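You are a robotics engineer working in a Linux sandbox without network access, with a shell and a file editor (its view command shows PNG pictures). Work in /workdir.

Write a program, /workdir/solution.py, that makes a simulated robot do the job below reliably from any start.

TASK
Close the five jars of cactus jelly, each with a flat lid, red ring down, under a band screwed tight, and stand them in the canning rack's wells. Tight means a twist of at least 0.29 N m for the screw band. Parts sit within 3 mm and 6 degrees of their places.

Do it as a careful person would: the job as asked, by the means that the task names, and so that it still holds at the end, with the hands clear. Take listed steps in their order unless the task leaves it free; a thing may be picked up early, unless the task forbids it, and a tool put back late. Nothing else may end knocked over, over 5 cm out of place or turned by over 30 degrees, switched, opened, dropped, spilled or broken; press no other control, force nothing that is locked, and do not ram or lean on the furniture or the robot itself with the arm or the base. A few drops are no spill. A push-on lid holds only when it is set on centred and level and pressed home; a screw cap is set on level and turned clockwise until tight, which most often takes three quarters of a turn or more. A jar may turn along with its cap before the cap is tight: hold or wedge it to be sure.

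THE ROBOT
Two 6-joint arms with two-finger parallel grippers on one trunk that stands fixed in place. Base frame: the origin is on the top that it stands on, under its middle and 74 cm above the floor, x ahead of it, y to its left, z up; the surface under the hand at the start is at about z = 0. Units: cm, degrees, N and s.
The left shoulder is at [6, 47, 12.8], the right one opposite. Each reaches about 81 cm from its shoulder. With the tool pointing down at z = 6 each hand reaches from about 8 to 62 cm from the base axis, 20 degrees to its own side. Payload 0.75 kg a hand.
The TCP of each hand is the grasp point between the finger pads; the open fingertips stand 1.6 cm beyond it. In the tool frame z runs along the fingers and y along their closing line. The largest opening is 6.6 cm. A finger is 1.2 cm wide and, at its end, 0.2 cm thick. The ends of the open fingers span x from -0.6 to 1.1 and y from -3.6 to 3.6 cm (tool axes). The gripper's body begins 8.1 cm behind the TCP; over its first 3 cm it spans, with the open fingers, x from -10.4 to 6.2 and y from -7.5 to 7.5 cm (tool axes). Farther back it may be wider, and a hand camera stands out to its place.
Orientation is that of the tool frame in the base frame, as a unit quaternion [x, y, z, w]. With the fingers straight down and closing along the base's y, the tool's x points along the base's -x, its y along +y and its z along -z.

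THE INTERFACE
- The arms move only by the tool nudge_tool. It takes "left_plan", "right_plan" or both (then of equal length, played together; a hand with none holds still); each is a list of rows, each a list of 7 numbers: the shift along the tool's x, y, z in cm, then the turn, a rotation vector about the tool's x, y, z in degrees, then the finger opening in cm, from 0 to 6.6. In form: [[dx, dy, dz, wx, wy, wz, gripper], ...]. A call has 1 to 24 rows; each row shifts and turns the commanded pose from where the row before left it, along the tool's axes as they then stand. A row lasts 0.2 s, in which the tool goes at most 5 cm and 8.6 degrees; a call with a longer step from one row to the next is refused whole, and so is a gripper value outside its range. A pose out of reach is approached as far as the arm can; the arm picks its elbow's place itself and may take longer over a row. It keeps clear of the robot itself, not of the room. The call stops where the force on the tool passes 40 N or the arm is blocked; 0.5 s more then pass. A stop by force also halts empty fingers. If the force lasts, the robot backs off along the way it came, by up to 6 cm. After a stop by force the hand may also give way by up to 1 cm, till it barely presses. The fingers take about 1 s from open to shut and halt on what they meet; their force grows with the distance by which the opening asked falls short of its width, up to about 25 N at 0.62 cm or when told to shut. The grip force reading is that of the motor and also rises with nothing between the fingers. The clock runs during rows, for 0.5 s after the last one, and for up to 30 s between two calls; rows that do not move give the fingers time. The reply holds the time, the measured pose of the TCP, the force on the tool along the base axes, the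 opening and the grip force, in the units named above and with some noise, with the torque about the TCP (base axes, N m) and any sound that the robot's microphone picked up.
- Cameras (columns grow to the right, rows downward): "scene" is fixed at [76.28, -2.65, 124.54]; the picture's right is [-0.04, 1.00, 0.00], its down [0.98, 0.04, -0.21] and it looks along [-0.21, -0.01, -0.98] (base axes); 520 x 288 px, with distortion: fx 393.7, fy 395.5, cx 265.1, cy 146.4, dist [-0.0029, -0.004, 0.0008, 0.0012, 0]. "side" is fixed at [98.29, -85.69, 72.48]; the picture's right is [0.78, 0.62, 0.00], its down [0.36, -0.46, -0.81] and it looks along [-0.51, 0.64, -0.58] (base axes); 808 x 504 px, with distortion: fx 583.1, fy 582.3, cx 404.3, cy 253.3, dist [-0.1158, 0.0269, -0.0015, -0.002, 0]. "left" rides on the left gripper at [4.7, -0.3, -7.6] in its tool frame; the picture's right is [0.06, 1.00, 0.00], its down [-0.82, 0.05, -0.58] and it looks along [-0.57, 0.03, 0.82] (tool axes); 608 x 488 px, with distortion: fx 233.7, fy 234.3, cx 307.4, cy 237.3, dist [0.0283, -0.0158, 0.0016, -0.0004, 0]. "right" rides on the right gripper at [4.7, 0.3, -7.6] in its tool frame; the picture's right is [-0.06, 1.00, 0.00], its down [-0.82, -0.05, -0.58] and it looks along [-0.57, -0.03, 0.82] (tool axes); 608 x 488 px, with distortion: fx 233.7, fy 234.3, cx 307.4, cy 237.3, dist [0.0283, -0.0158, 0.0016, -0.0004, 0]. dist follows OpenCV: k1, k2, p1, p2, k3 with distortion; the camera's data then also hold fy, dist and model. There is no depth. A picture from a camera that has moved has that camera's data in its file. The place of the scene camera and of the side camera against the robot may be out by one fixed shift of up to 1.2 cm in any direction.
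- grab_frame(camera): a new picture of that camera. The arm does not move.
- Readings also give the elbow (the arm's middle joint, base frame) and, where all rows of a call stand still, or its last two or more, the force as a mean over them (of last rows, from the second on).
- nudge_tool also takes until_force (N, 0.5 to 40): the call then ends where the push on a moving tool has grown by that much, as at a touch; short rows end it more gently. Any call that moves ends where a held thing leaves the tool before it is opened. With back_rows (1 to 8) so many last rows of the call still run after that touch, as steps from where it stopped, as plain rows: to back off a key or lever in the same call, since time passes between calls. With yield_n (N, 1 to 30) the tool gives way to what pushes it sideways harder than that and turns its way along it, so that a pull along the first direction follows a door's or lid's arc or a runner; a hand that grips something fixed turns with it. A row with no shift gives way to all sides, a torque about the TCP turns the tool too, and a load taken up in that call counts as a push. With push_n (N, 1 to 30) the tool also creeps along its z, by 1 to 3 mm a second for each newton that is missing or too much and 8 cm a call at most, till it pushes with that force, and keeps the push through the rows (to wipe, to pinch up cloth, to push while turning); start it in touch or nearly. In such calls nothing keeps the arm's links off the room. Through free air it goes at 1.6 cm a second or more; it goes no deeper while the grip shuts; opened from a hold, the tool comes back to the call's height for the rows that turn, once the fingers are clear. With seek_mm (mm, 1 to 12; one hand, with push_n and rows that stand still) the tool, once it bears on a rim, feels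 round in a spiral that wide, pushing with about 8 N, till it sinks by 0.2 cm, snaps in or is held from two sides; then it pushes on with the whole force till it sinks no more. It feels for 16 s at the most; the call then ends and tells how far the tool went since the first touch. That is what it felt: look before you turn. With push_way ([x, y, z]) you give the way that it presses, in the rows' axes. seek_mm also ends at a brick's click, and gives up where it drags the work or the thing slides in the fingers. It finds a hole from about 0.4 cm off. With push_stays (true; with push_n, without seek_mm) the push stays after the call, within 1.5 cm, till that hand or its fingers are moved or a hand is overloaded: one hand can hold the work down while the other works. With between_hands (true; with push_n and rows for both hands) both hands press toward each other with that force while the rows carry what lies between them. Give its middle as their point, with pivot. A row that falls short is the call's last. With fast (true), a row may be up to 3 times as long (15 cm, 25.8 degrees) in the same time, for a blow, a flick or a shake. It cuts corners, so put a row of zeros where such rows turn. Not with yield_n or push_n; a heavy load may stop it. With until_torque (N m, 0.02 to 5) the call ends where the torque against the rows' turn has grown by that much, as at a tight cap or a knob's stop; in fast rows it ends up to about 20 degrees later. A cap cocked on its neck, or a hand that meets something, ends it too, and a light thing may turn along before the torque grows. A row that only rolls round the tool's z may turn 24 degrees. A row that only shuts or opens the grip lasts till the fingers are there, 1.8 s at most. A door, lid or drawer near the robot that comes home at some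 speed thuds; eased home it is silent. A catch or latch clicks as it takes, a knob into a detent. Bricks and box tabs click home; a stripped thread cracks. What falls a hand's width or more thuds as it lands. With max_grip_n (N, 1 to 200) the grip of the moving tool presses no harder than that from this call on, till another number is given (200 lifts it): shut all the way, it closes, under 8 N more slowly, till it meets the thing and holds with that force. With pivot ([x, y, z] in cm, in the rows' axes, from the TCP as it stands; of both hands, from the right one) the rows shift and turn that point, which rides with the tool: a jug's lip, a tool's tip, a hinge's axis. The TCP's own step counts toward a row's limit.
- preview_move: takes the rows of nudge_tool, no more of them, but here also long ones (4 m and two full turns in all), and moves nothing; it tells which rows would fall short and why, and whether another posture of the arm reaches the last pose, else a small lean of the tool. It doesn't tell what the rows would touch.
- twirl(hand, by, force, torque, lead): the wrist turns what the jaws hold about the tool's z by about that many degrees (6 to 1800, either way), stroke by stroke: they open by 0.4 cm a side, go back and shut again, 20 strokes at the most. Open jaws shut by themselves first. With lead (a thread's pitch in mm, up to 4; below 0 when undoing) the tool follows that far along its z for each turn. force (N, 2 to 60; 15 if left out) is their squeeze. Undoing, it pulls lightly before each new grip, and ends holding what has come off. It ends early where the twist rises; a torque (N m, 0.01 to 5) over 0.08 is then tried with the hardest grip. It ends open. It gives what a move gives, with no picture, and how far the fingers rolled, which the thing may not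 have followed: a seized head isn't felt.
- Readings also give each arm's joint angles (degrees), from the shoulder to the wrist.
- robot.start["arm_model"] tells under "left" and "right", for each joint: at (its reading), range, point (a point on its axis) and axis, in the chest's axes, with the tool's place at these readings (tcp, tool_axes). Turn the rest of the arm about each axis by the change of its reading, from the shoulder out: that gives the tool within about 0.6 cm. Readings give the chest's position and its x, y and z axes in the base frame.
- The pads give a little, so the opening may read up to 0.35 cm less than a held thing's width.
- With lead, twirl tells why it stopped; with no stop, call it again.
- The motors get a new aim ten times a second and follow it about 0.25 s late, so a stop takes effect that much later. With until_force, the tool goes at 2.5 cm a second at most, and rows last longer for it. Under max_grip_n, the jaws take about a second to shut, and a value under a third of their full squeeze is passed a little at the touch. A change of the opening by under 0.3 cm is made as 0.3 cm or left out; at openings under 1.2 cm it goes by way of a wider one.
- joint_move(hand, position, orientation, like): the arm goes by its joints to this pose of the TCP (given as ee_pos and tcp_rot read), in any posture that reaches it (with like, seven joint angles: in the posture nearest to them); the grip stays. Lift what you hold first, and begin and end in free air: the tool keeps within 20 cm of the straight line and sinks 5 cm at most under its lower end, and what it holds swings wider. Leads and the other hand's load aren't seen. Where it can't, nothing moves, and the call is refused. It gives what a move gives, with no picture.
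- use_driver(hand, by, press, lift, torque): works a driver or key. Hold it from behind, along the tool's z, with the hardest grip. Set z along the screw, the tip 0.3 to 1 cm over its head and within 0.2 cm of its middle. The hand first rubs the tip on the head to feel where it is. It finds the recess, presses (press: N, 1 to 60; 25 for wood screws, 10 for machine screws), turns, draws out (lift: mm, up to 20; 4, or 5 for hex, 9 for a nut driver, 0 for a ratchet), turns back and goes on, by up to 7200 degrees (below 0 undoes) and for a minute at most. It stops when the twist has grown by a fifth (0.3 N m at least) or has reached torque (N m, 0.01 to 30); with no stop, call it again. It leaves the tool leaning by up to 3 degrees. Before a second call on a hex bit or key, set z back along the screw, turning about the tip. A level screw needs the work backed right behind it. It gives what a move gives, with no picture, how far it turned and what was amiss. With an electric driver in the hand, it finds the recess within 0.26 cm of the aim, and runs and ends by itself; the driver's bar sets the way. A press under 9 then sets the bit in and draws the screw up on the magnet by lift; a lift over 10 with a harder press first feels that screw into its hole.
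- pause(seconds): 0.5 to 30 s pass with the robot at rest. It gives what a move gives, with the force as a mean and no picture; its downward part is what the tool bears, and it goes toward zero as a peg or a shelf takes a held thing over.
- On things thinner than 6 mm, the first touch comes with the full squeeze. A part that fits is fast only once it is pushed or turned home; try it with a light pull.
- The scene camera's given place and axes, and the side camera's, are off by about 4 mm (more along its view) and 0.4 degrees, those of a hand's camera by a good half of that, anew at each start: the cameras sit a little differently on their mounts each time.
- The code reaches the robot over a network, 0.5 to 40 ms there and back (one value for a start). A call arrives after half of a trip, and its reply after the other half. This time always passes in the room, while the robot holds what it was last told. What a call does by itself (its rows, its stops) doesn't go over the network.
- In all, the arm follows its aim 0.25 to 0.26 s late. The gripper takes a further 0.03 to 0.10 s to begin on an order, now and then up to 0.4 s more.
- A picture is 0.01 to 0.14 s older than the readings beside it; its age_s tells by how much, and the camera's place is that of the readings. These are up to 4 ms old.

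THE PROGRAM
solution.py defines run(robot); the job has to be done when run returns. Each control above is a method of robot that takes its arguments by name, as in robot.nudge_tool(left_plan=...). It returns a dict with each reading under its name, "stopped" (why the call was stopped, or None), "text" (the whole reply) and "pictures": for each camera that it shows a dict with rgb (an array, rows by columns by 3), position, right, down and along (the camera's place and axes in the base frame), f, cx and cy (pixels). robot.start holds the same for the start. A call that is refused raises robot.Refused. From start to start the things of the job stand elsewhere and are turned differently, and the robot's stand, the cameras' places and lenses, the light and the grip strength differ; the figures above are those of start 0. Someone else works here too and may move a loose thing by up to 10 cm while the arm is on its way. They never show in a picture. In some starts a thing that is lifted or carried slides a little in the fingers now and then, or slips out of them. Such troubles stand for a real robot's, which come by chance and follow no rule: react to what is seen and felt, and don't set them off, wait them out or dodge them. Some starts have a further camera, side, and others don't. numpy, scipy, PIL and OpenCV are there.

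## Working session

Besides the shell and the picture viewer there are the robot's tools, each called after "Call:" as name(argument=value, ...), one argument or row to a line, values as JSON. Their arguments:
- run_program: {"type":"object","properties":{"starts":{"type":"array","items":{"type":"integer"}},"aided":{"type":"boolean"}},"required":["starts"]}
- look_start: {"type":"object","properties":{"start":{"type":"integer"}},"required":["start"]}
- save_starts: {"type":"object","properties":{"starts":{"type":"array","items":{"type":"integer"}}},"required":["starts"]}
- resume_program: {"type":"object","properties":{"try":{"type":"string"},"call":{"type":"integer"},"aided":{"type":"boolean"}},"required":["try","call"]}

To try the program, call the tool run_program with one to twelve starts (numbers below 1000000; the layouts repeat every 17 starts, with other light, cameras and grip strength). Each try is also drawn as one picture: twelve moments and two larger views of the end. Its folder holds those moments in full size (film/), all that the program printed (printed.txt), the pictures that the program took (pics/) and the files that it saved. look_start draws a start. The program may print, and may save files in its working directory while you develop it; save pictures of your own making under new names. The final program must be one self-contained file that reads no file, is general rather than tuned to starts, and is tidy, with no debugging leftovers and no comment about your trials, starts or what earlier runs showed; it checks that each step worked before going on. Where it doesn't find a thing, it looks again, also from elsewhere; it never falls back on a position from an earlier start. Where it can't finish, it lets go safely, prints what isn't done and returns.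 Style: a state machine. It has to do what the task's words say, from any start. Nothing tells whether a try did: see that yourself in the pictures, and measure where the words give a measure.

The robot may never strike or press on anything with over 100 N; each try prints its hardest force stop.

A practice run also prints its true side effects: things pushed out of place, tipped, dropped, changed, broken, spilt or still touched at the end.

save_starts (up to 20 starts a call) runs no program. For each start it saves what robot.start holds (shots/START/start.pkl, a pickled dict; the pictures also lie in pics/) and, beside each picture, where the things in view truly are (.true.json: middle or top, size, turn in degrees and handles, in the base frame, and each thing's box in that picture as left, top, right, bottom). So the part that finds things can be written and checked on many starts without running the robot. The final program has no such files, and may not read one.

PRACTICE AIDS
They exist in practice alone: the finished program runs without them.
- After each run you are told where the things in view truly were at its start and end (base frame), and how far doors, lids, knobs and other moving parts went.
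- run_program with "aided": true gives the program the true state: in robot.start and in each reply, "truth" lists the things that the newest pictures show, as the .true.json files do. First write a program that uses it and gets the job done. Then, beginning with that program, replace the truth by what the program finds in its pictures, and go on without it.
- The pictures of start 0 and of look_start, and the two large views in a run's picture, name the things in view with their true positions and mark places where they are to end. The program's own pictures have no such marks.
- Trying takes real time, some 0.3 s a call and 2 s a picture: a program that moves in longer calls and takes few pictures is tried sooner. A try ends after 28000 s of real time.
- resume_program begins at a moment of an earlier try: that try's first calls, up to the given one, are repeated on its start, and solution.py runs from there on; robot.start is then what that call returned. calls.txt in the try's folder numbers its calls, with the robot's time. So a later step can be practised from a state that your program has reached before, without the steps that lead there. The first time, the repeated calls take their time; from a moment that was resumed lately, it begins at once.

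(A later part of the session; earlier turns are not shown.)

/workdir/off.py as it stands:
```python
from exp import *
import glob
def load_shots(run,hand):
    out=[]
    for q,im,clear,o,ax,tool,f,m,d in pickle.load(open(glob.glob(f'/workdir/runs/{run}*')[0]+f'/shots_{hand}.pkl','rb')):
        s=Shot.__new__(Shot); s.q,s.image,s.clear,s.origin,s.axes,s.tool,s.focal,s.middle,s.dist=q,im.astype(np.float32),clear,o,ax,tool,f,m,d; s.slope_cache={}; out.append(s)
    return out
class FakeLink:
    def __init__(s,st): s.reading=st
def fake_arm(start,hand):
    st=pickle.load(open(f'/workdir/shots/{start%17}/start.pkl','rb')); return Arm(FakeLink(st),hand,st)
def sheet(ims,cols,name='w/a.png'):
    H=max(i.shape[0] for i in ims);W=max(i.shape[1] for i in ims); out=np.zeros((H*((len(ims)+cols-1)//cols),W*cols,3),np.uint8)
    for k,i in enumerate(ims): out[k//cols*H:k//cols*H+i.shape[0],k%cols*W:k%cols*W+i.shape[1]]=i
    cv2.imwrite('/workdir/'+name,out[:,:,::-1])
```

View /workdir/w/a.png

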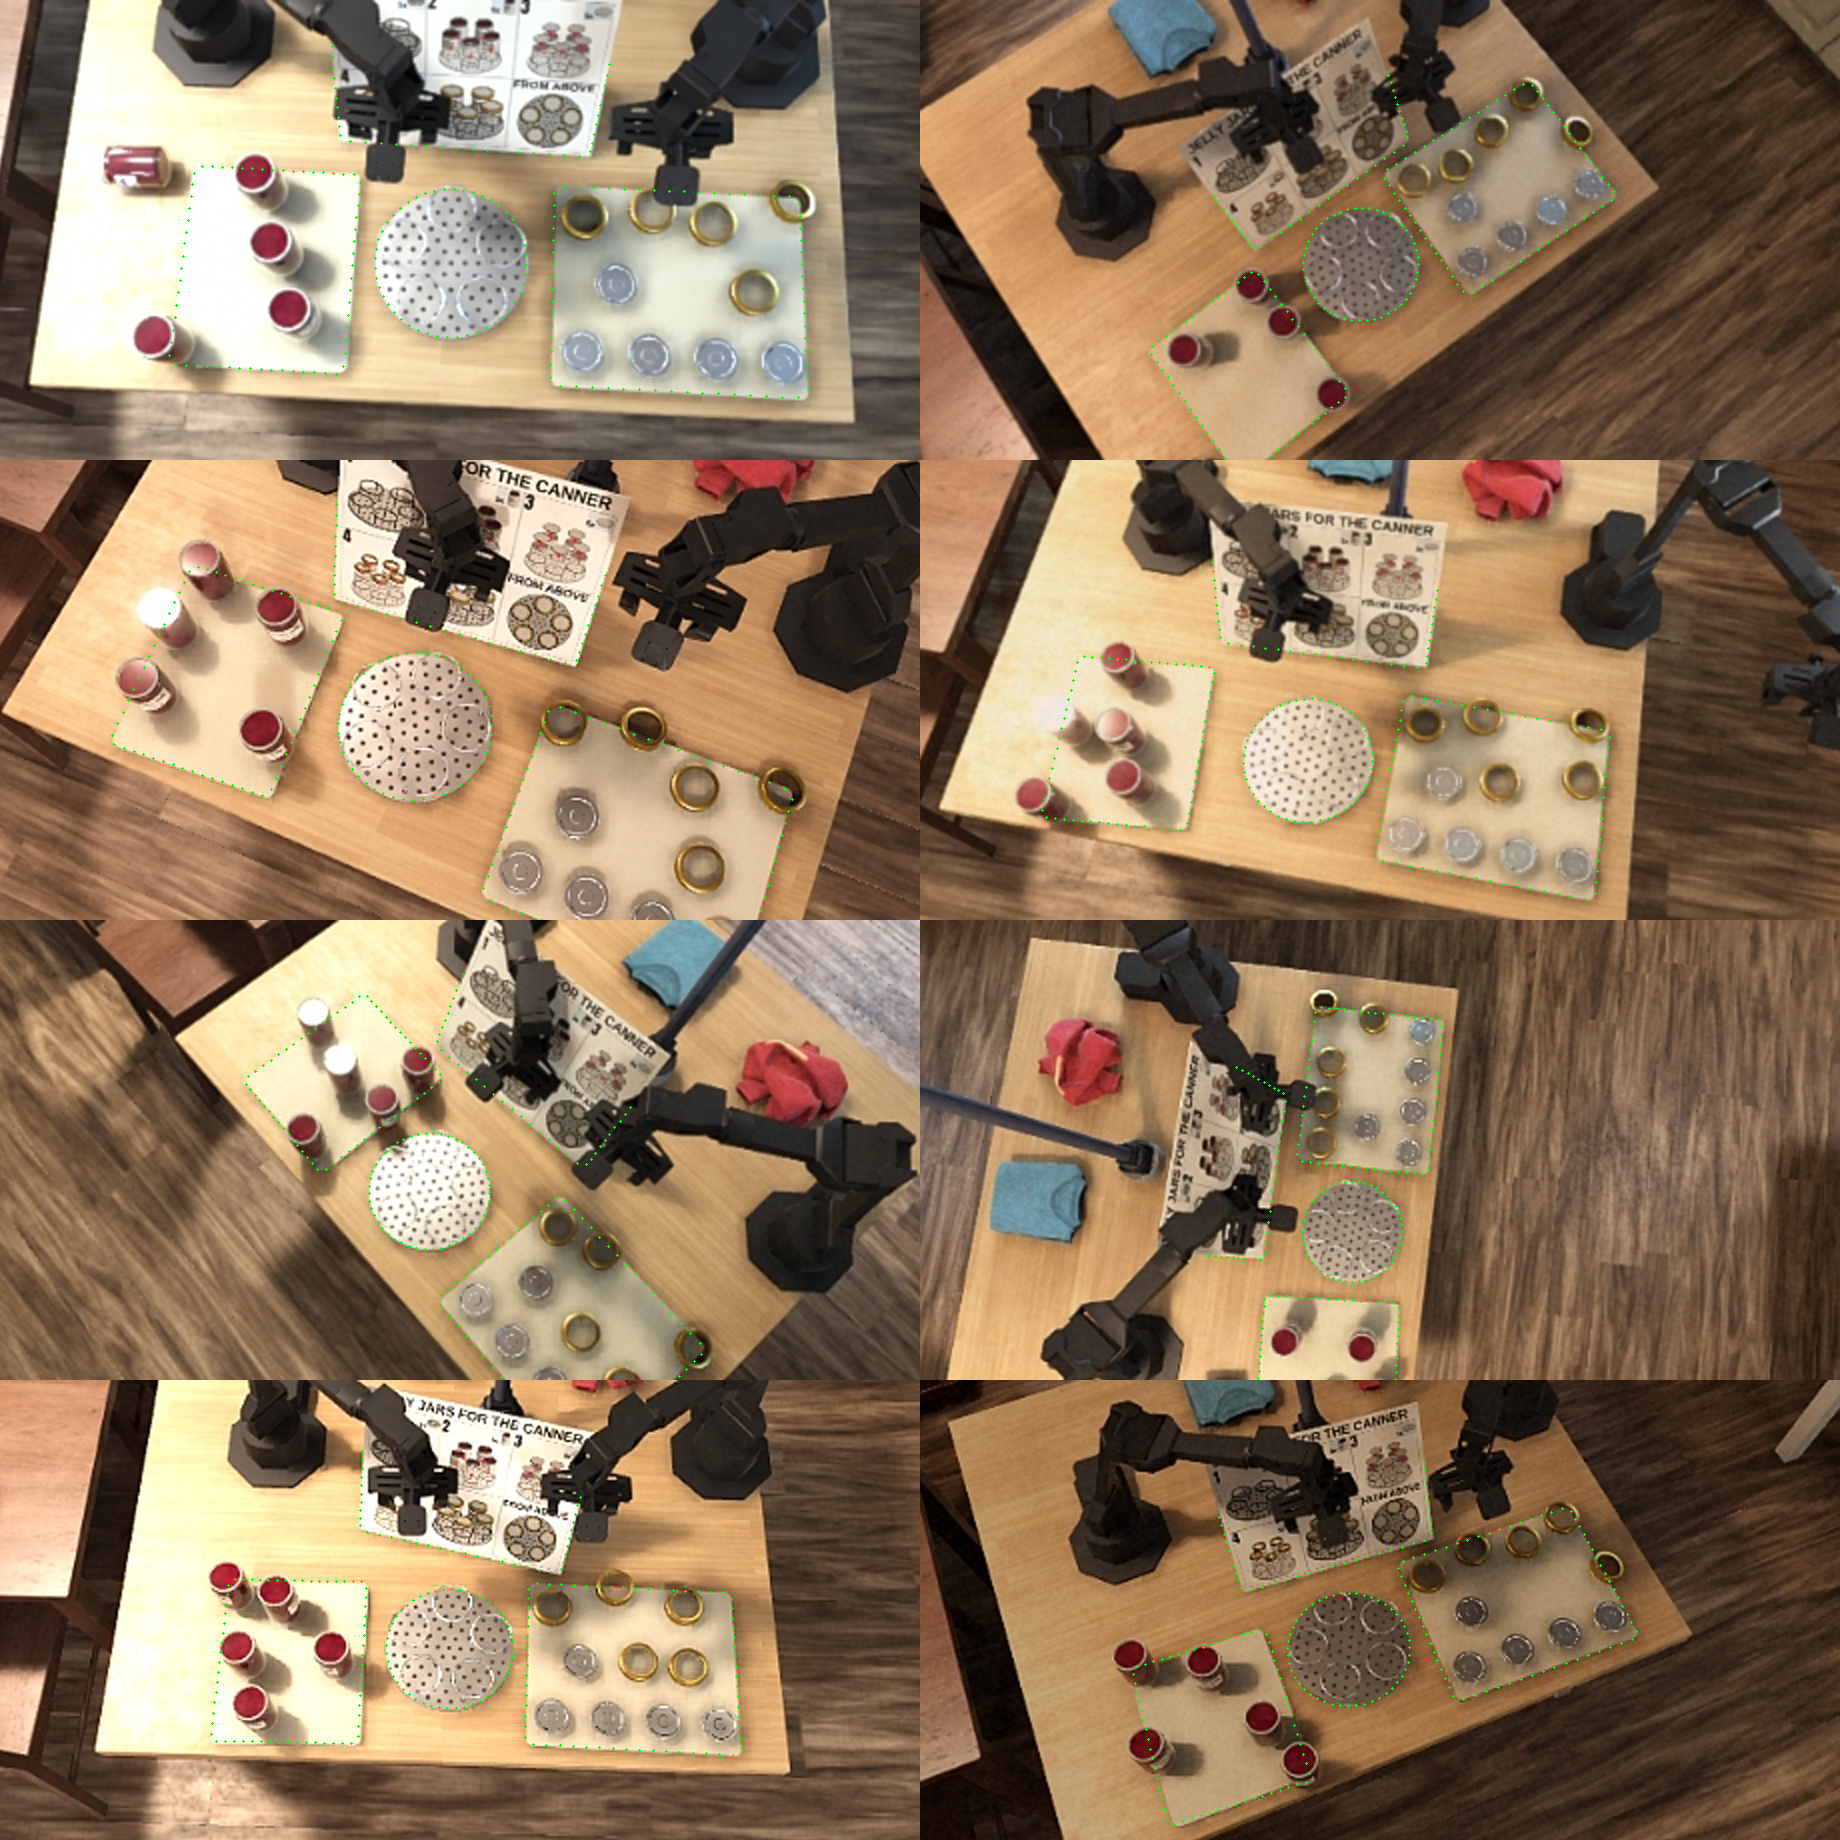

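```bash
cd /workdir; ls; wc -l src/*.py exp.py off.py lib.py; cat lib.py; cat src/a_base.py
```

```text
__pycache__
an1.py
an2.py
an3.py
an4.py
an5.py
an6.py
ctl.py
dev.py
exp.py
kin.py
lib.py
mont.py
off.py
pics
plot.py
runs
shots
solution.py
src
start0
t1.py
t10.py
t11.py
t12.py
t13.py
t14.py
t2.py
t3.py
t4.py
t5.py
t6.py
t7.py
t8.py
t9.py
vis.py
w
   81 src/a_base.py
  298 src/b_vision.py
  280 src/c_arm.py
   52 src/d_find.py
   64 src/e_room.py
  117 exp.py
   15 off.py
    2 lib.py
  909 total
import glob
for _f in sorted(glob.glob('/workdir/src/*.py')): exec(compile(open(_f).read(),_f,'exec'))
import itertools

import cv2
import numpy as np
from scipy.optimize import least_squares
from scipy.spatial.transform import Rotation

RADIAN = np.pi / 180
UP = np.array([0.0, 0.0, 1.0])
EX, EY = np.array([1.0, 0.0, 0.0]), np.array([0.0, 1.0, 0.0])


# ---------------------------------------------------------------- geometry

def unit(v):
    return v / np.maximum(np.linalg.norm(v, axis=-1, keepdims=True), 1e-9)


def size(v):
    return float(np.linalg.norm(v))


def cross(a, b):
    return a[..., [1, 2, 0]] * b[..., [2, 0, 1]] - a[..., [2, 0, 1]] * b[..., [1, 2, 0]]


def turn(axis, degrees):
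    x, y, z = axis
    skew = np.array([[0, -z, y], [z, 0, -x], [-y, x, 0]], float)
    a = np.radians(degrees)
    return np.eye(3) + np.sin(a) * skew + (1 - np.cos(a)) * skew @ skew


def to_matrix(vector):
    return turn(unit(np.asarray(vector, float)), size(vector))


def to_vector(matrix):
    return Rotation.from_matrix(matrix).as_rotvec(degrees=True)


def angle_between(a, b):
    return float(np.degrees(np.arctan2(size(cross(a, b)), np.dot(a, b))))


def swing(a, b):
    """The shortest rotation that takes direction a to direction b."""
    return turn(unit(cross(a, b)), angle_between(a, b))


def heading(degrees):
    return turn(UP, degrees)[:, 0]


def bearing(v):
    return float(np.degrees(np.arctan2(v[1], v[0])))


def wrap(degrees):
    return (degrees + 180.0) % 360.0 - 180.0


def at_height(p, z):
    return np.array([p[0], p[1], z], float)


def apart(a, b):
    """Distance seen from above."""
    return size(np.asarray(a)[:2] - np.asarray(b)[:2])


def attitude(yaw, pitch=0.0, roll=0.0):
    """Tool axes: fingers down, swung toward the heading yaw by pitch, rolled about themselves."""
    return turn(UP, yaw) @ turn(EY, 180.0 - pitch) @ turn(UP, roll)


def spokes(normal, count):
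    a = unit(cross(normal, EY if abs(normal[1]) < 0.9 else EX))
    t = np.linspace(0, 2 * np.pi, count, endpoint=False)[:, None]
    return np.cos(t) * a + np.sin(t) * cross(normal, a)
```

```bash
cd /workdir; cat src/b_vision.py
```

```text
# ---------------------------------------------------------------- pictures

GREY, RED, GOLD = range(3)
ALL, NEAR, FAR = 0, 1, -1

# Circular edges of each part, from the middle of its top:
# radius, height, rounding, the side of the part that shows it, channel, sign of the outward step.
EDGES = {
    "lid": [(3.36, -0.03, 0.0, ALL, GREY, 0), (2.86, 0.0, 0.0, ALL, GREY, 0), (2.57, -0.08, 0.0, ALL, GREY, 0),
            (1.22, -0.08, 0.0, ALL, GREY, 0), (0.97, -0.06, 0.0, ALL, GREY, 0)],
    "band": [(2.81, 0.0, 0.0, ALL, GREY, 0), (2.80, -0.05, 0.0, NEAR, GOLD, 1),
             (3.29, -0.17, 0.30, FAR, GOLD, -1), (3.53, -1.42, 0.10, NEAR, GOLD, -1)],
    "jar": [(2.82, 0.0, 0.0, NEAR, RED, -1), (2.83, -0.70, 0.0, FAR, RED, -1),
            (3.20, -0.54, 0.0, NEAR, GREY, 0), (3.20, 0.0, 0.0, FAR, GREY, 0)],
}

# A finger in the tool frame, y counted outward from its pad.
TIP_Z, TIP_FRONT, TIP_BACK, TIP_THICK = 1.56, -0.09, 0.88, 0.21
FRONT_EDGE, BACK_EDGE = np.array([-1.09, 0.30, -3.0]), np.array([0.30, 0.64, -1.5])


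class Shot:
    """A picture and the pose of its camera."""

    def __init__(self, picture):
        self.image = np.asarray(picture["rgb"], np.float32)
        self.origin = np.array(picture["position"], float)
        u, _, v = np.linalg.svd(np.array([picture["right"], picture["down"], picture["along"]], float))
        self.axes = u @ v
        self.focal = np.array([picture["f"], picture.get("fy", picture["f"])], float)
        self.middle = np.array([picture["cx"], picture["cy"]], float)
        self.dist = np.array(picture.get("dist", [0.0] * 5), float)
        self.clear = np.zeros(self.image.shape[:2], np.uint8)
        self.clear[3:-3, 3:-3] = 1
        self.slope_cache = {}

    def move(self, shift, rotation):
        self.origin = rotation @ self.origin + shift
        self.axes = self.axes @ rotation.T

    def project(self, points):
        q = (np.asarray(points, float) - self.origin) @ self.axes.T
        depth = np.maximum(q[..., 2], 0.05)
        x, y = q[..., 0] / depth, q[..., 1] / depth
        r = np.minimum(x * x + y * y, 3.0)
        k1, k2, p1, p2, k3 = self.dist
        gain = 1 + r * (k1 + r * (k2 + r * k3))
        bent = [x * gain + 2 * p1 * x * y + p2 * (r + 2 * x * x), y * gain + p1 * (r + 2 * y * y) + 2 * p2 * x * y]
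        return np.stack(bent, -1) * self.focal + self.middle

    def ray(self, pixels):
        lens = np.array([[self.focal[0], 0, self.middle[0]], [0, self.focal[1], self.middle[1]], [0, 0, 1]])
        q = cv2.undistortPoints(np.asarray(pixels, float).reshape(-1, 1, 2), lens, self.dist).reshape(-1, 2)
        return unit(np.c_[q, np.ones(len(q))] @ self.axes)

    def depth(self, point):
        return float((point - self.origin) @ self.axes[2])

    @staticmethod
    def pick(layer, pixels, mode=cv2.INTER_LINEAR):
        grid = np.asarray(pixels, np.float32)
        grid = grid if grid.ndim == 3 else grid.reshape(-1, 1, 2)
        return cv2.remap(layer, grid, None, mode).reshape(np.shape(pixels)[:-1] + layer.shape[2:])

    def shows(self, pixels):
        return self.pick(self.clear, pixels, cv2.INTER_NEAREST) > 0

    def colours(self, points):
        pixels = self.project(points)
        return self.pick(self.image, pixels)[self.shows(pixels)]

    def slopes(self, channel, blur):
        """The channel's gradient, along columns and along rows."""
        if (channel, blur) not in self.slope_cache:
            image = cv2.GaussianBlur(self.image, (0, 0), blur)
            r, g, b = np.moveaxis(image, 2, 0)
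            if channel == GREY:
                layer = np.dstack([90 * np.log((r + g + b) / 3 + 50), 260 * (r - b) / (r + b + 60)])
            elif channel == RED:
                layer = 150 * (r - g) / (r + g + 30)
            else:
                layer = 200 * ((r + g) / 2 - b) / ((r + g) / 2 + b + 40)
            gain = max(1.0, blur) / 8
            self.slope_cache[channel, blur] = [cv2.Sobel(layer, -1, i, 1 - i) * gain for i in (1, 0)]
        return self.slope_cache[channel, blur]

    def edge_strength(self, pixels, outward, channel, sign, blur):
        """How sharply the channel steps across an edge at these pixels (points by samples)."""
        gx, gy = (self.pick(layer, pixels) for layer in self.slopes(channel, blur))
        nx, ny = outward[:, None, 0].astype(np.float32), outward[:, None, 1].astype(np.float32)
        if channel == GREY:
            nx, ny = nx[..., None], ny[..., None]
        across, along = gx * nx + gy * ny, gx * ny - gy * nx
        if channel == GREY:
            return np.linalg.norm(across, axis=-1) - 0.7 * np.linalg.norm(along, axis=-1)
        return sign * across - 0.7 * np.abs(along)

    def hide(self, points, margin=0):
        """Marks the outline of these points as not to be read."""
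        hull = cv2.convexHull(np.clip(self.project(points), -4000, 4000).astype(np.int32))
        cv2.fillConvexPoly(self.clear, hull, 0)
        if margin:
            cv2.polylines(self.clear, [hull], True, 0, 2 * margin)

    def hide_fingers(self, position, axes, opening):
        front, back = np.array([TIP_FRONT, 0, TIP_Z]), np.array([TIP_BACK, 0, TIP_Z])
        outer = back + [0, TIP_THICK, 0]
        blade = [front, back, outer, front + 2.4 * FRONT_EDGE, outer + 3.2 * BACK_EDGE, [-2.0, 3.0, -5.6]]
        root = list(itertools.product((-2.0, 2.35), (0.75, 4.4), (-3.3, -6.5)))
        for part, side in itertools.product((blade, root), (1, -1)):
            self.hide(position + ((np.array(part) + [0, opening / 2, 0]) * [1, side, 1]) @ axes.T, 4)
        palm = np.array(list(itertools.product((-8.0, -1.5), (-6.0, 6.0), (-6.3, -7.5))))
        self.hide(position + palm @ axes.T)


def best_along(strength, steps):
    """For each row of samples, where its peak lies, and how high it is."""
    rows = np.arange(len(strength))
    i = np.clip(strength.argmax(1), 1, len(steps) - 2)
    before, peak, after = strength[rows, i - 1], strength[rows, i], strength[rows, i + 1]
    bend = np.minimum(before - 2 * peak + after, -1e-6)
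    where = steps[i] + np.clip(0.5 * (before - after) / bend, -1, 1) * (steps[1] - steps[0])
    return where, np.where((peak >= before) & (peak >= after), peak, 0.0)


def finger_edges(opening):
    """Points on the fingers' outline as the hand camera sees it, and the way it runs there."""
    front, back = np.array([TIP_FRONT, opening / 2, TIP_Z]), np.array([TIP_BACK, opening / 2, TIP_Z])
    long, short = np.linspace(0.12, 1, 10)[:, None], np.linspace(0.2, 0.8, 6)[:, None]
    points = np.vstack([back + [0, TIP_THICK, 0] + long * BACK_EDGE, back + short * (front - back),
                        front + long * FRONT_EDGE])
    ways = np.vstack([0 * long + BACK_EDGE, 0 * short + back - front, 0 * long - FRONT_EDGE])
    return np.vstack([points, points * [1, -1, 1]]), np.vstack([ways, ways * [-1, 1, -1]])


def camera_error(shot, opening, guess):
    """How far a hand camera truly sits from its given place, told by the fingers. The shot is in tool axes."""
    points, ways = finger_edges(opening)
    light = cv2.GaussianBlur(np.log(shot.image.mean(2) + 30), (0, 0), 0.7)
    shift = np.array(guess, float)
    for span in (14, 9, 5, 3, 2):
        pixels = shot.project(points - shift)
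        along = unit(shot.project(points - shift + 0.01 * ways) - pixels)
        outward = np.c_[along[:, 1], -along[:, 0]]
        steps = np.arange(-span, span + 0.1, 0.5)
        line = pixels[:, None] + steps[:, None] * outward[:, None]
        rise = shot.pick(light, line + 0.5 * outward[:, None]) - shot.pick(light, line - 0.5 * outward[:, None])
        where, height = best_along(np.sign(rise.sum()) * rise, steps)
        found, good = pixels + where[:, None] * outward, height > 0.05

        def misfit(x):
            return np.r_[np.sum((shot.project(points - x) - found) * outward, 1)[good], x]

        shift = least_squares(misfit, shift, loss="cauchy", f_scale=span / 4).x
    return shift, float(np.sum(np.abs(misfit(shift)[:-3]) < 0.8) / len(points))


class Sighting:
    """A round part as fitted in one picture: the middle of its top, its axis, and how well it fits."""

    def __init__(self, centre, normal, quality=0.0, shown=0.0):
        self.centre, self.normal, self.quality, self.shown = centre, normal, quality, shown


def edge_points(shot, edge, centre, normal, count):
    radius, height, rounding, side = edge[:4]
    out = spokes(normal, count)
    along = cross(normal, out)
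    points = centre + height * normal + radius * out
    sight = unit(shot.origin - points)
    if rounding:
        points = points + rounding * unit(cross(along, sight)) * np.sign(sight @ normal)[:, None]
    facing = np.sum(out * sight, 1)
    return points, along, np.ones(count, bool) if side == ALL else side * facing > 0


def edge_pixels(shot, edge, centre, normal, count):
    points, along, facing = edge_points(shot, edge, centre, normal, count)
    pixels = shot.project(points)
    way = unit(shot.project(points + 0.01 * along) - pixels)
    outward = np.c_[way[:, 1], -way[:, 0]]
    return points, pixels, outward * np.sign(np.sum(outward * (pixels - pixels.mean(0)))), facing


def slide_search(shot, edges, centre, normal, reach, deep):
    """Slides the part's edges over the picture, by up to reach cm across and deep cm in depth."""
    depth = shot.depth(centre)
    span = max(2.0, reach * shot.focal[0] / depth)
    step = max(1.0, span / 14)
    blur = 0.8 if step < 1.3 else 1.4 if step < 2.4 else 2.2
    grid = np.arange(-span, span + 0.01, step)
    shifts = np.array([s for s in itertools.product(grid, grid) if np.hypot(*s) <= span + 0.01], np.float32)
    growth = max(edge[0] for edge in edges) * shot.focal[0] / depth * deep / depth
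    pivot, best = shot.project(centre), (-1.0, None, None)
    drawn = [edge_pixels(shot, edge, centre, normal, int(14 * edge[0]) + 4) for edge in edges]
    for scale in 1 + np.linspace(-1, 1, 2 * int(np.ceil(growth / step)) + 1) * deep / depth:
        total, count, whole = 0.0, 0.0, 0
        for edge, (_, pixels, outward, facing) in zip(edges, drawn):
            if facing.any():
                at = (pivot + (pixels[facing] - pivot) * scale).astype(np.float32)[:, None] + shifts
                strength = np.maximum(shot.edge_strength(at, outward[facing], *edge[4:], blur), 0)
                shown = shot.shows(at)
                total = total + np.sum(shown * strength / (strength + 4), 0)
                count, whole = count + shown.sum(0), whole + facing.sum()
        score = total / (count + 0.25 * whole + 1e-6)
        if score.max() > best[0]:
            best = (score.max(), shifts[score.argmax()], scale)
    ray = shot.ray(pivot + best[1])[0]
    return shot.origin + ray * depth / best[2] / (ray @ shot.axes[2])


def find_edges(shot, edges, centre, normal, span):
    """Points of the part's edges in view: place, outward way in the picture, the real edge's offset, its strength."""
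    steps, found, whole = np.arange(-span - 0.5, span + 0.6, 0.5), [], 0
    for edge in edges:
        points, pixels, outward, facing = edge_pixels(shot, edge, centre, normal, int(26 * edge[0]) + 4)
        strength = shot.edge_strength(pixels[:, None] + steps[:, None] * outward[:, None], outward, *edge[4:], 0.8)
        found.append(np.column_stack([points, outward, *best_along(strength, steps)])[facing & shot.shows(pixels)])
        whole += facing.sum()
    shot.edge_ids = np.concatenate([[i] * len(f) for i, f in enumerate(found)])  # DEV
    found = np.vstack(found)
    return found[:, :3], found[:, 3:5], found[:, 5], found[:, 6], len(found) / whole


def locate(shot, kind, centre, normal=UP, reach=1.0, deep=0.5, lean=3.0):
    """Fits a part near a guess; reach, deep (cm) and lean (degrees) tell how far off the guess may be."""
    edges, centre, normal = EDGES[kind], np.array(centre, float), unit(np.array(normal, float))
    if shot.depth(centre) < 4:
        return Sighting(centre, normal)
    guess, sight, tips, slack = centre, unit(centre - shot.origin), spokes(normal, 4)[:2], max(deep, 0.05)
    while reach > 0.12:
        centre = slide_search(shot, edges, centre, normal, reach, deep)
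        reach, deep = reach / 4, deep / 2
    prior = np.vstack([np.r_[0.4 * sight / slack, 0, 0], np.eye(5)[3:] * 1.5 / lean, np.eye(5)[:3] * 0.3])
    for span in (2.5, 2.5, 2.0, 1.5, 1.5):
        points, outward, offset, strength, shown = find_edges(shot, edges, centre, normal, span)
        if np.sum(strength > 1.2) < 15:
            return Sighting(centre, normal, 0.0, shown)
        pixels = shot.project(points)
        moves = np.sum((shot.project(points + 0.01 * np.eye(3)[:, None]) - pixels) * outward, 2).T / 0.01
        rows = np.c_[moves, -((points - centre) @ tips.T) * (moves @ normal)[:, None] * RADIAN]
        drift = np.r_[prior[:3] @ np.r_[guess - centre, -(tips @ normal) / RADIAN], 0, 0, 0]
        sure, x = np.where(strength > 1.2, np.abs(strength) / (np.abs(strength) + 3), 0), np.zeros(5)
        for scale in np.array([4, 2, 1, 1, 1]) * span / 4:
            weighted = rows.T * sure / (1 + ((rows @ x - offset) / scale) ** 2)
            x = np.linalg.solve(weighted @ rows + prior.T @ prior, weighted @ offset + prior.T @ drift)
        centre, normal = centre + x[:3], unit(normal + RADIAN * x[3:] @ tips)
    return Sighting(centre, normal, np.mean((sure > 0) & (np.abs(rows @ x - offset) < 0.7)), shown)


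def draw(shot, kind, seen, canvas, zoom=1, corner=(0, 0), colour=(0, 255, 0)):  # DEV
    for edge in EDGES[kind]:  # DEV
        _, pixels, _, facing = edge_pixels(shot, edge, seen.centre, seen.normal, 40)  # DEV
        for p in ((pixels - corner + 0.5) * zoom - 0.5)[facing & shot.shows(pixels)]:  # DEV
            cv2.circle(canvas, (int(p[0] * 16), int(p[1] * 16)), 12, colour, -1, 8, 4)  # DEV


def ground_plan(shot, height, reach, scale=5):
    """The picture laid out on a level plane round the camera's foot: the plane's points and their pixels."""
    steps = np.arange(-reach, reach, 1 / scale)
    x, y = np.meshgrid(steps + shot.origin[0], steps + shot.origin[1], indexing="ij")
    points = np.dstack([x, y, np.full_like(x, height)])
    pixels = shot.project(points)
    pixels[unit(points - shot.origin) @ shot.axes[2] < 0.52] = -10
    return points, pixels


def round_things(shot, height, reach, most=14):
    """Where rings about as wide as a jar's mouth show, if they lie at this height."""
    points, pixels = ground_plan(shot, height, reach)
    shown = cv2.erode(shot.shows(pixels).astype(np.float32), np.ones((3, 3)))
    r, g, b = np.moveaxis(cv2.GaussianBlur(shot.pick(shot.image, pixels), (0, 0), 0.7), 2, 0)
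    tensor = 0
    for layer in (90 * np.log((r + g + b) / 3 + 50), 260 * (r - b) / (r + b + 60), 150 * (r - g) / (r + g + 30)):
        tensor = tensor + (cv2.Sobel(layer, -1, 1, 0) + 1j * cv2.Sobel(layer, -1, 0, 1)) ** 2 / 64
    tensor = shown * tensor / (np.abs(tensor) + 9)
    steps = np.arange(-22, 23) / 5
    offset = steps + 1j * steps[:, None]
    ring = np.exp(-((np.abs(offset) - 3.1) / 0.6) ** 2).astype(np.float32)
    radial = (ring * np.exp(2j * np.angle(offset))).astype(np.complex64)
    score = sum(cv2.filter2D(np.ascontiguousarray(part(tensor), np.float32), -1, part(radial).copy()) for part in (np.real, np.imag))
    score = score / (0.7 * cv2.filter2D(shown, -1, ring) + 0.3 * ring.sum())
    peaks = (score == cv2.dilate(score, np.ones((21, 21)))) & (score > 0.2)
    order = np.argsort(-score[peaks])[:most]
    return points[peaks][order], score[peaks][order]


def colour_shares(shot, centre, normal, radii):
    """The shares of red, gold and grey on circles round a point."""
    colours = shot.colours(centre + np.multiply.outer(radii, spokes(normal, 36)).reshape(-1, 3))
    if len(colours) < 10:
        return 0.0, 0.0, 0.0
    r, g, b = colours.T + 4
    red = (g < 0.55 * r) & (b > 0.75 * g)
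    gold = (b < 0.56 * g) & (g > 0.6 * r)
    grey = np.minimum(b, g) > 0.72 * r
    return red.mean(), gold.mean(), grey.mean()
```

```bash
cd /workdir; cat src/c_arm.py
```

```text
# ---------------------------------------------------------------- the arms

OPEN = 6.6
JOINTS = [0, 1, 3, 4, 5, 6]
BACKLASH = np.array([0.25, 0.2, 0.56, 0.1, 0.16, 0.33])
SOFTNESS = np.array([0.23, 0.23, 0.25, 0.0, 0.0, 0.0])  # degrees per N m
# How far off the readings may be: joint zeros (degrees), the arm's foot, the tool's place (cm) and its turn.
ERROR_SPREAD = np.array([0.01, 1.0, 1.0, 3.0, 3.0, 3.0, 0.01, 0.01, 0.5, 0.3, 0.3, 0.3, 0.4, 0.4, 0.4])


class Trouble(Exception):
    """A step did not work as it should."""


class Link:
    """The robot and its newest readings."""

    def __init__(self, robot):
        self.robot, self.reading = robot, robot.start
        self.count = 0  # DEV
        self.truth = robot.start.get("truth")  # DEV

    def call(self, name, **arguments):
        self.count += 1  # DEV
        try:
            reply = getattr(self.robot, name)(**arguments)
        except self.robot.Refused as refusal:
            raise Trouble(f"the robot refused a call ({refusal})") from refusal
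        if "left_ee_pos" in reply:
            self.reading = reply
        self.truth = reply.get("truth") or self.truth  # DEV
        return reply


class Linkage:
    """An arm's kinematics, and the errors of its readings as far as its camera has shown them."""

    def __init__(self, start, hand):
        model, chest, origin = start["arm_model"][hand], np.array(start["chest axes"]).T, start["chest position"]
        self.zero, self.limits = np.array(model["at"])[JOINTS], np.array(model["range"])[JOINTS]
        self.points = np.array(model["point"])[JOINTS] @ chest.T + origin
        self.axes = unit(np.array(model["axis"])[JOINTS] @ chest.T)
        u, _, v = np.linalg.svd(chest @ np.array(model["tool_axes"]).T)
        self.tool = chest @ model["tcp"] + origin, u @ v
        self.error = np.zeros(len(ERROR_SPREAD))
        self.sightings = []

    def chain(self, q):
        """The tool's pose as it is read at these angles, and each joint's place and axis."""
        rotation, shift, points, axes = np.eye(3), np.zeros(3), [], []
        for point, axis, angle in zip(self.points, self.axes, q - self.zero):
            points.append(rotation @ point + shift)
            axes.append(rotation @ axis)
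            joint = turn(axis, angle)
            rotation, shift = rotation @ joint, shift + rotation @ (point - joint @ point)
        return rotation @ self.tool[0] + shift, rotation @ self.tool[1], np.array(points), np.array(axes)

    def true_chain(self, q):
        p, r, points, axes = self.chain(q + self.error[:6])
        foot, shift, twist = self.error[6:].reshape(3, 3)
        return p + foot + r @ shift, r @ to_matrix(twist), points + foot, axes

    @staticmethod
    def jacobian(point, points, axes):
        return np.vstack([cross(axes, point - points).T * RADIAN, axes.T])

    def angles(self, reading, hand):
        """The joint angles, refined by the finer readings of the tool and the elbow."""
        rough = np.array(reading[hand + "_joint angles"])[JOINTS]
        p, r, points, axes = self.chain(rough)
        elbow = self.jacobian(points[2], points, axes)[:3] * [1, 1, 0, 0, 0, 0]
        seen = Rotation.from_quat(reading[hand + "_tcp_rot"]).as_matrix()
        misfit = np.r_[reading[hand + "_ee_pos"] - p, to_vector(seen @ r.T), reading[hand + "_elbow"] - points[2]]
        weight = 1 / np.repeat([0.01, 0.04, 0.015, 0.04, 0.04], 3)
        rows = np.vstack([self.jacobian(p, points, axes), elbow, np.eye(6)]) * weight[:, None]
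        return rough + np.linalg.lstsq(rows, np.r_[misfit, np.zeros(6)] * weight, rcond=None)[0]

    def solve(self, p, r, q, point=np.zeros(3)):
        """Angles near q for a true pose, and the miss. With a straight wrist it may turn round the tool's point."""
        q, goal = np.array(q, float), p + r @ point
        weight = np.array([50, 50, 50, 5, 5, 0.5])
        for _ in range(40):
            at, axes_now, points, axes = self.true_chain(q)
            at = at + axes_now @ point
            misfit = np.r_[goal - at, to_vector(r @ axes_now.T)]
            calm = np.eye(6)[3] * max(np.cos(q[4] * RADIAN), 0) ** 16 / 6
            rows = np.vstack([self.jacobian(at, points, axes) * weight[:, None], calm, 0.02 * np.eye(6)])
            step = np.linalg.lstsq(rows, np.r_[misfit * weight, -calm @ q, np.zeros(6)], rcond=None)[0]
            q = np.clip(q + step / max(1, np.abs(step).max() / 15), *(self.limits + [3, -3]).T)
            if np.abs(step).max() < 0.005:
                break
        return q, size(misfit * [1, 1, 1, 0.1, 0.1, 0.02])

    def calibrate(self):
        """Finds the errors under which all sightings of each part agree, with level tops at their usual heights."""
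        heights = dict(sighting[1:3] for sighting in self.sightings)
        keys, count, places = list(heights), len(self.error), {}
        for slack in (10.0, 4.0, 2.0, 2.0, 2.0):
            chains = {q: self.true_chain(np.array(q)) for q in {sighting[0] for sighting in self.sightings}}
            basis, rows, misfits = np.eye(count + 3 * len(keys)), [], []
            for q, key, _, eye, centre, normal in self.sightings:
                p, r, points, axes = chains[q]
                at, up, sight, column = p + r @ centre, r @ normal, r @ (centre - eye), count + 3 * keys.index(key)
                row, weight = np.zeros((5, len(basis))), np.eye(5) / 0.05
                row[:3, :count] = np.c_[self.jacobian(at, points, axes)[:3], np.eye(3), r, cross(r.T, at - p).T * RADIAN]
                row[3:, :count] = np.c_[cross(axes, up).T, np.zeros((3, 6)), cross(r.T, up).T][:2] * RADIAN
                row[:3, column:column + 3] = -np.eye(3)
                far = max(size(sight), 15)
                weight[:3, :3] = np.vstack([spokes(unit(sight), 4)[:2] / (0.0025 * far), unit(sight) / (0.0007 * far ** 2)])
                rows.append(weight @ row)
                misfits.append(weight @ np.r_[places.setdefault(key, at) - at, -up[:2]])
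            rows = np.vstack([*rows, basis[count + 2::3] / 0.1])
            misfits = np.concatenate([*misfits, [(heights[key] - places[key][2]) / 0.1 for key in keys]])
            weighted, prior = rows.T / (1 + (misfits / slack) ** 2), basis[:count] / ERROR_SPREAD[:, None]
            step = np.linalg.solve(weighted @ rows + prior.T @ prior, weighted @ misfits - prior.T @ (self.error / ERROR_SPREAD))
            self.error = self.error + step[:count]
            places = {key: places[key] + shift for key, shift in zip(keys, step[count:].reshape(-1, 3))}
        self.fitness = np.median(np.abs(misfits[:5 * len(self.sightings)].reshape(-1, 5)), 0)  # DEV
        return places


class Arm:
    """Moves one hand by true poses, making up for the joints' friction, and takes its pictures."""

    def __init__(self, link, hand, start):
        self.link, self.hand, self.model = link, hand, Linkage(start, hand)
        self.shoulder, self.opening, self.load = self.model.points[1], OPEN, 0.0
        self.known, self.camera_errors = (None, None), []
        self.restart()
        p, r = self.model.chain(self.model.angles(start, hand))[:2]
        mounted = Shot(start["pictures"][hand])
        mounted.move(-r.T @ p, r.T)
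        self.mount = mounted.origin, mounted.axes

    def read(self, name):
        return np.array(self.link.reading[f"{self.hand}_{name}"])

    @property
    def q(self):
        if self.known[0] is not self.link.reading:
            self.known = self.link.reading, self.model.angles(self.link.reading, self.hand)
        return self.known[1]

    @property
    def pose(self):
        return self.model.true_chain(self.q)[:2]

    @property
    def width(self):
        return float(self.read("gripper_width"))

    def restart(self):
        """After a stop the robot's command is where the tool stands."""
        self.command, self.bias, self.aim = self.model.chain(self.q)[:2], np.zeros(6), self.pose

    def facing(self, p):
        return bearing(np.asarray(p) - self.shoulder)

    def play(self, rows, **options):
        """Runs rows; tells whether they all ran."""
        for first in range(0, len(rows), 24):
            plan = [[float(v) for v in row] for row in rows[first:first + 24]]
            reply = self.link.call("nudge_tool", **{self.hand + "_plan": plan}, **options)
            if reply["stopped"] or any("reach" in name or "short" in name for name in reply):
                print("  !", self.link.count, reply["stopped"], {k: v for k, v in reply.items() if "reach" in k or "short" in k})  # DEV
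                self.restart()
                return False
        return True

    def send(self, commands, **options):
        """Commands one set of joint angles after the other."""
        rows = []
        for command in commands:
            (p0, r0), (p, r) = self.command, self.model.chain(command)[:2]
            spin = to_vector(r0.T @ r)
            n = int(max(1, np.ceil(size(p - p0) / 4.9), np.ceil(size(spin) / 8.5)))
            rows += [[*((r0 @ to_matrix(spin * i / n)).T @ (p - p0) / n), *(spin / n), self.opening] for i in range(n)]
            self.command = p, r
        return self.play(rows, **options)

    def lead(self, q, way, push=0.0):
        """How far the joints' command has to be ahead for them to move this way and push down with this force."""
        p, r, points, axes = self.model.chain(q)
        levers = [self.model.jacobian(at, points, axes)[2] / RADIAN / 100 for at in (p, points[2], points[4], p - 10 * r[:, 2])]
        torque = levers[0] * (self.load - push)
        burden = np.eye(6)[1] * (sum(levers[1:]) + 0.12 * torque)
        sag = 1.25 * burden + 0.9 * np.eye(6)[1] * 1 + SOFTNESS * torque * [1, 0.35, 1, 1, 1, 1]
        return self.bias + sag + way * (BACKLASH + 0.5 * np.abs(burden))

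    def track(self, path, learn=True, **options):
        """Follows joint angles; each joint is led by its backlash, in the way that it is moving."""
        path = np.vstack([self.q, path])
        ways = np.clip(np.diff(path, axis=0) * (len(path) - 1) / 0.06, -1, 1)
        commands = [q + self.lead(q, way) for q, way in zip(path, np.vstack([ways[0], ways]))]
        if not self.send(commands[int(len(ways) == 1):], **options):
            return False
        if learn:
            miss = path[-1] - self.q
            self.bias = np.clip(self.bias + (abs(ways[-1]) > 0.9) * np.where(abs(miss) > 0.25, 0.8, 0.5) * miss, -2.5, 2.5)
        return True

    def line(self, p, r, start=None, step=3.0, spin_step=7.0, point=np.zeros(3)):
        """Joint angles that take the tool's point along a straight line; None if out of reach."""
        q = self.q if start is None else start
        p0, r0 = self.model.true_chain(q)[:2]
        spin, first, last = to_vector(r0.T @ r), p0 + r0 @ point, p + r @ point
        n, path = int(max(1, np.ceil(size(last - first) / step), np.ceil(size(spin) / spin_step))), []
        for share in np.arange(1, n + 1) / n:
            axes = r0 @ to_matrix(spin * share)
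            q, miss = self.model.solve(first + share * (last - first) - axes @ point, axes, q, point)
            if miss > (0.3 if share == 1 else 2.0):
                return None
            path.append(q)
        return path

    def go(self, p, r=None, exact=None, step=3.0, spin_step=7.0, point=np.zeros(3), **options):
        """Moves in a straight line, and to within exact cm if that is given; tells whether nothing stopped it."""
        p, r = np.array(p, float), self.aim[1] if r is None else r
        path = self.line(p, r, None, step, spin_step, point)
        if path is None:
            raise Trouble(f"the {self.hand} hand does not reach {p.round()}")
        done = self.track(path, **options)
        self.aim = p, r
        return done and (exact is None or self.settle(exact, point))

    def shift(self, by, **options):
        return self.go(self.aim[0] + by, **options)

    def settle(self, exact, point=np.zeros(3), tries=5):
        """Trims the pose with as few joints as will do, since each joint that moves lands a little off."""
        weight = 1 / np.repeat([0.03, 0.4], 3)
        for _ in range(tries):
            p, r, points, axes = self.model.true_chain(self.q)
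            goal_p, goal_r = self.model.true_chain(self.model.solve(*self.aim, self.q, point)[0])[:2]
            misfit = np.r_[goal_p + goal_r @ point - p - r @ point, to_vector(goal_r @ r.T)]
            if size(misfit[:3]) < exact and size(misfit[3:]) < 1:
                break
            choices = []
            for base, shoulder, elbow, roll in itertools.product((0, 1), repeat=4):
                rows = self.model.jacobian(p + r @ point, points, axes) * weight[:, None] * [base, shoulder, elbow, 1, 1, roll]
                step = np.linalg.solve(rows.T @ rows + 0.3 * np.eye(6), rows.T @ (misfit * weight))
                cost = size(rows @ step - misfit * weight) ** 2 + size(0.08 * rows) ** 2 + 0.3 * step @ step
                choices.append((cost, step))
            if not self.track([self.q + min(choices, key=lambda choice: choice[0])[1]]):
                return False
        return True

    def fingers(self, opening, **options):
        self.opening = float(np.clip(opening, 0, OPEN))
        self.play([[0, 0, 0, 0, 0, 0, self.opening]], **options)
        return self.width

    def look(self, study_fingers=False):
        """A picture of the hand camera, placed in the true frame."""
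        shot = Shot(self.link.call("grab_frame", camera=self.hand)["pictures"][self.hand])
        r = shot.axes.T @ self.mount[1]
        p, (at, axes_now, points, axes) = shot.origin - r @ self.mount[0], self.model.chain(self.q)
        rows, drift = self.model.jacobian(at, points, axes), np.r_[p - at, to_vector(r @ axes_now.T)]
        shot.q = self.q + np.linalg.solve(rows.T @ rows + 0.01 * np.eye(6), rows.T @ drift)
        shot.origin, shot.axes = self.mount
        if study_fingers:
            self.camera_errors.append(camera_error(shot, self.width, np.zeros(3)))
        best = sorted(self.camera_errors, key=lambda error: -error[1])[:5]
        shot.origin = shot.origin + (np.median([error[0] for error in best], 0) if best else 0)
        shot.hide_fingers(np.zeros(3), np.eye(3), self.width)
        shot.tool = np.zeros(3), np.eye(3)
        self.place(shot)
        return shot

    def place(self, shot):
        """Puts a shot where the newest calibration has it."""
        (p0, r0), (p, r) = shot.tool, self.model.true_chain(shot.q)[:2]
        shot.move(p - r @ r0.T @ p0, r @ r0.T)
        shot.tool = p, r

    def note(self, shot, key, height, seen):
        p, r = shot.tool
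        self.model.sightings.append((tuple(shot.q), key, height, (shot.origin - p) @ r, (seen.centre - p) @ r, seen.normal @ r))
```

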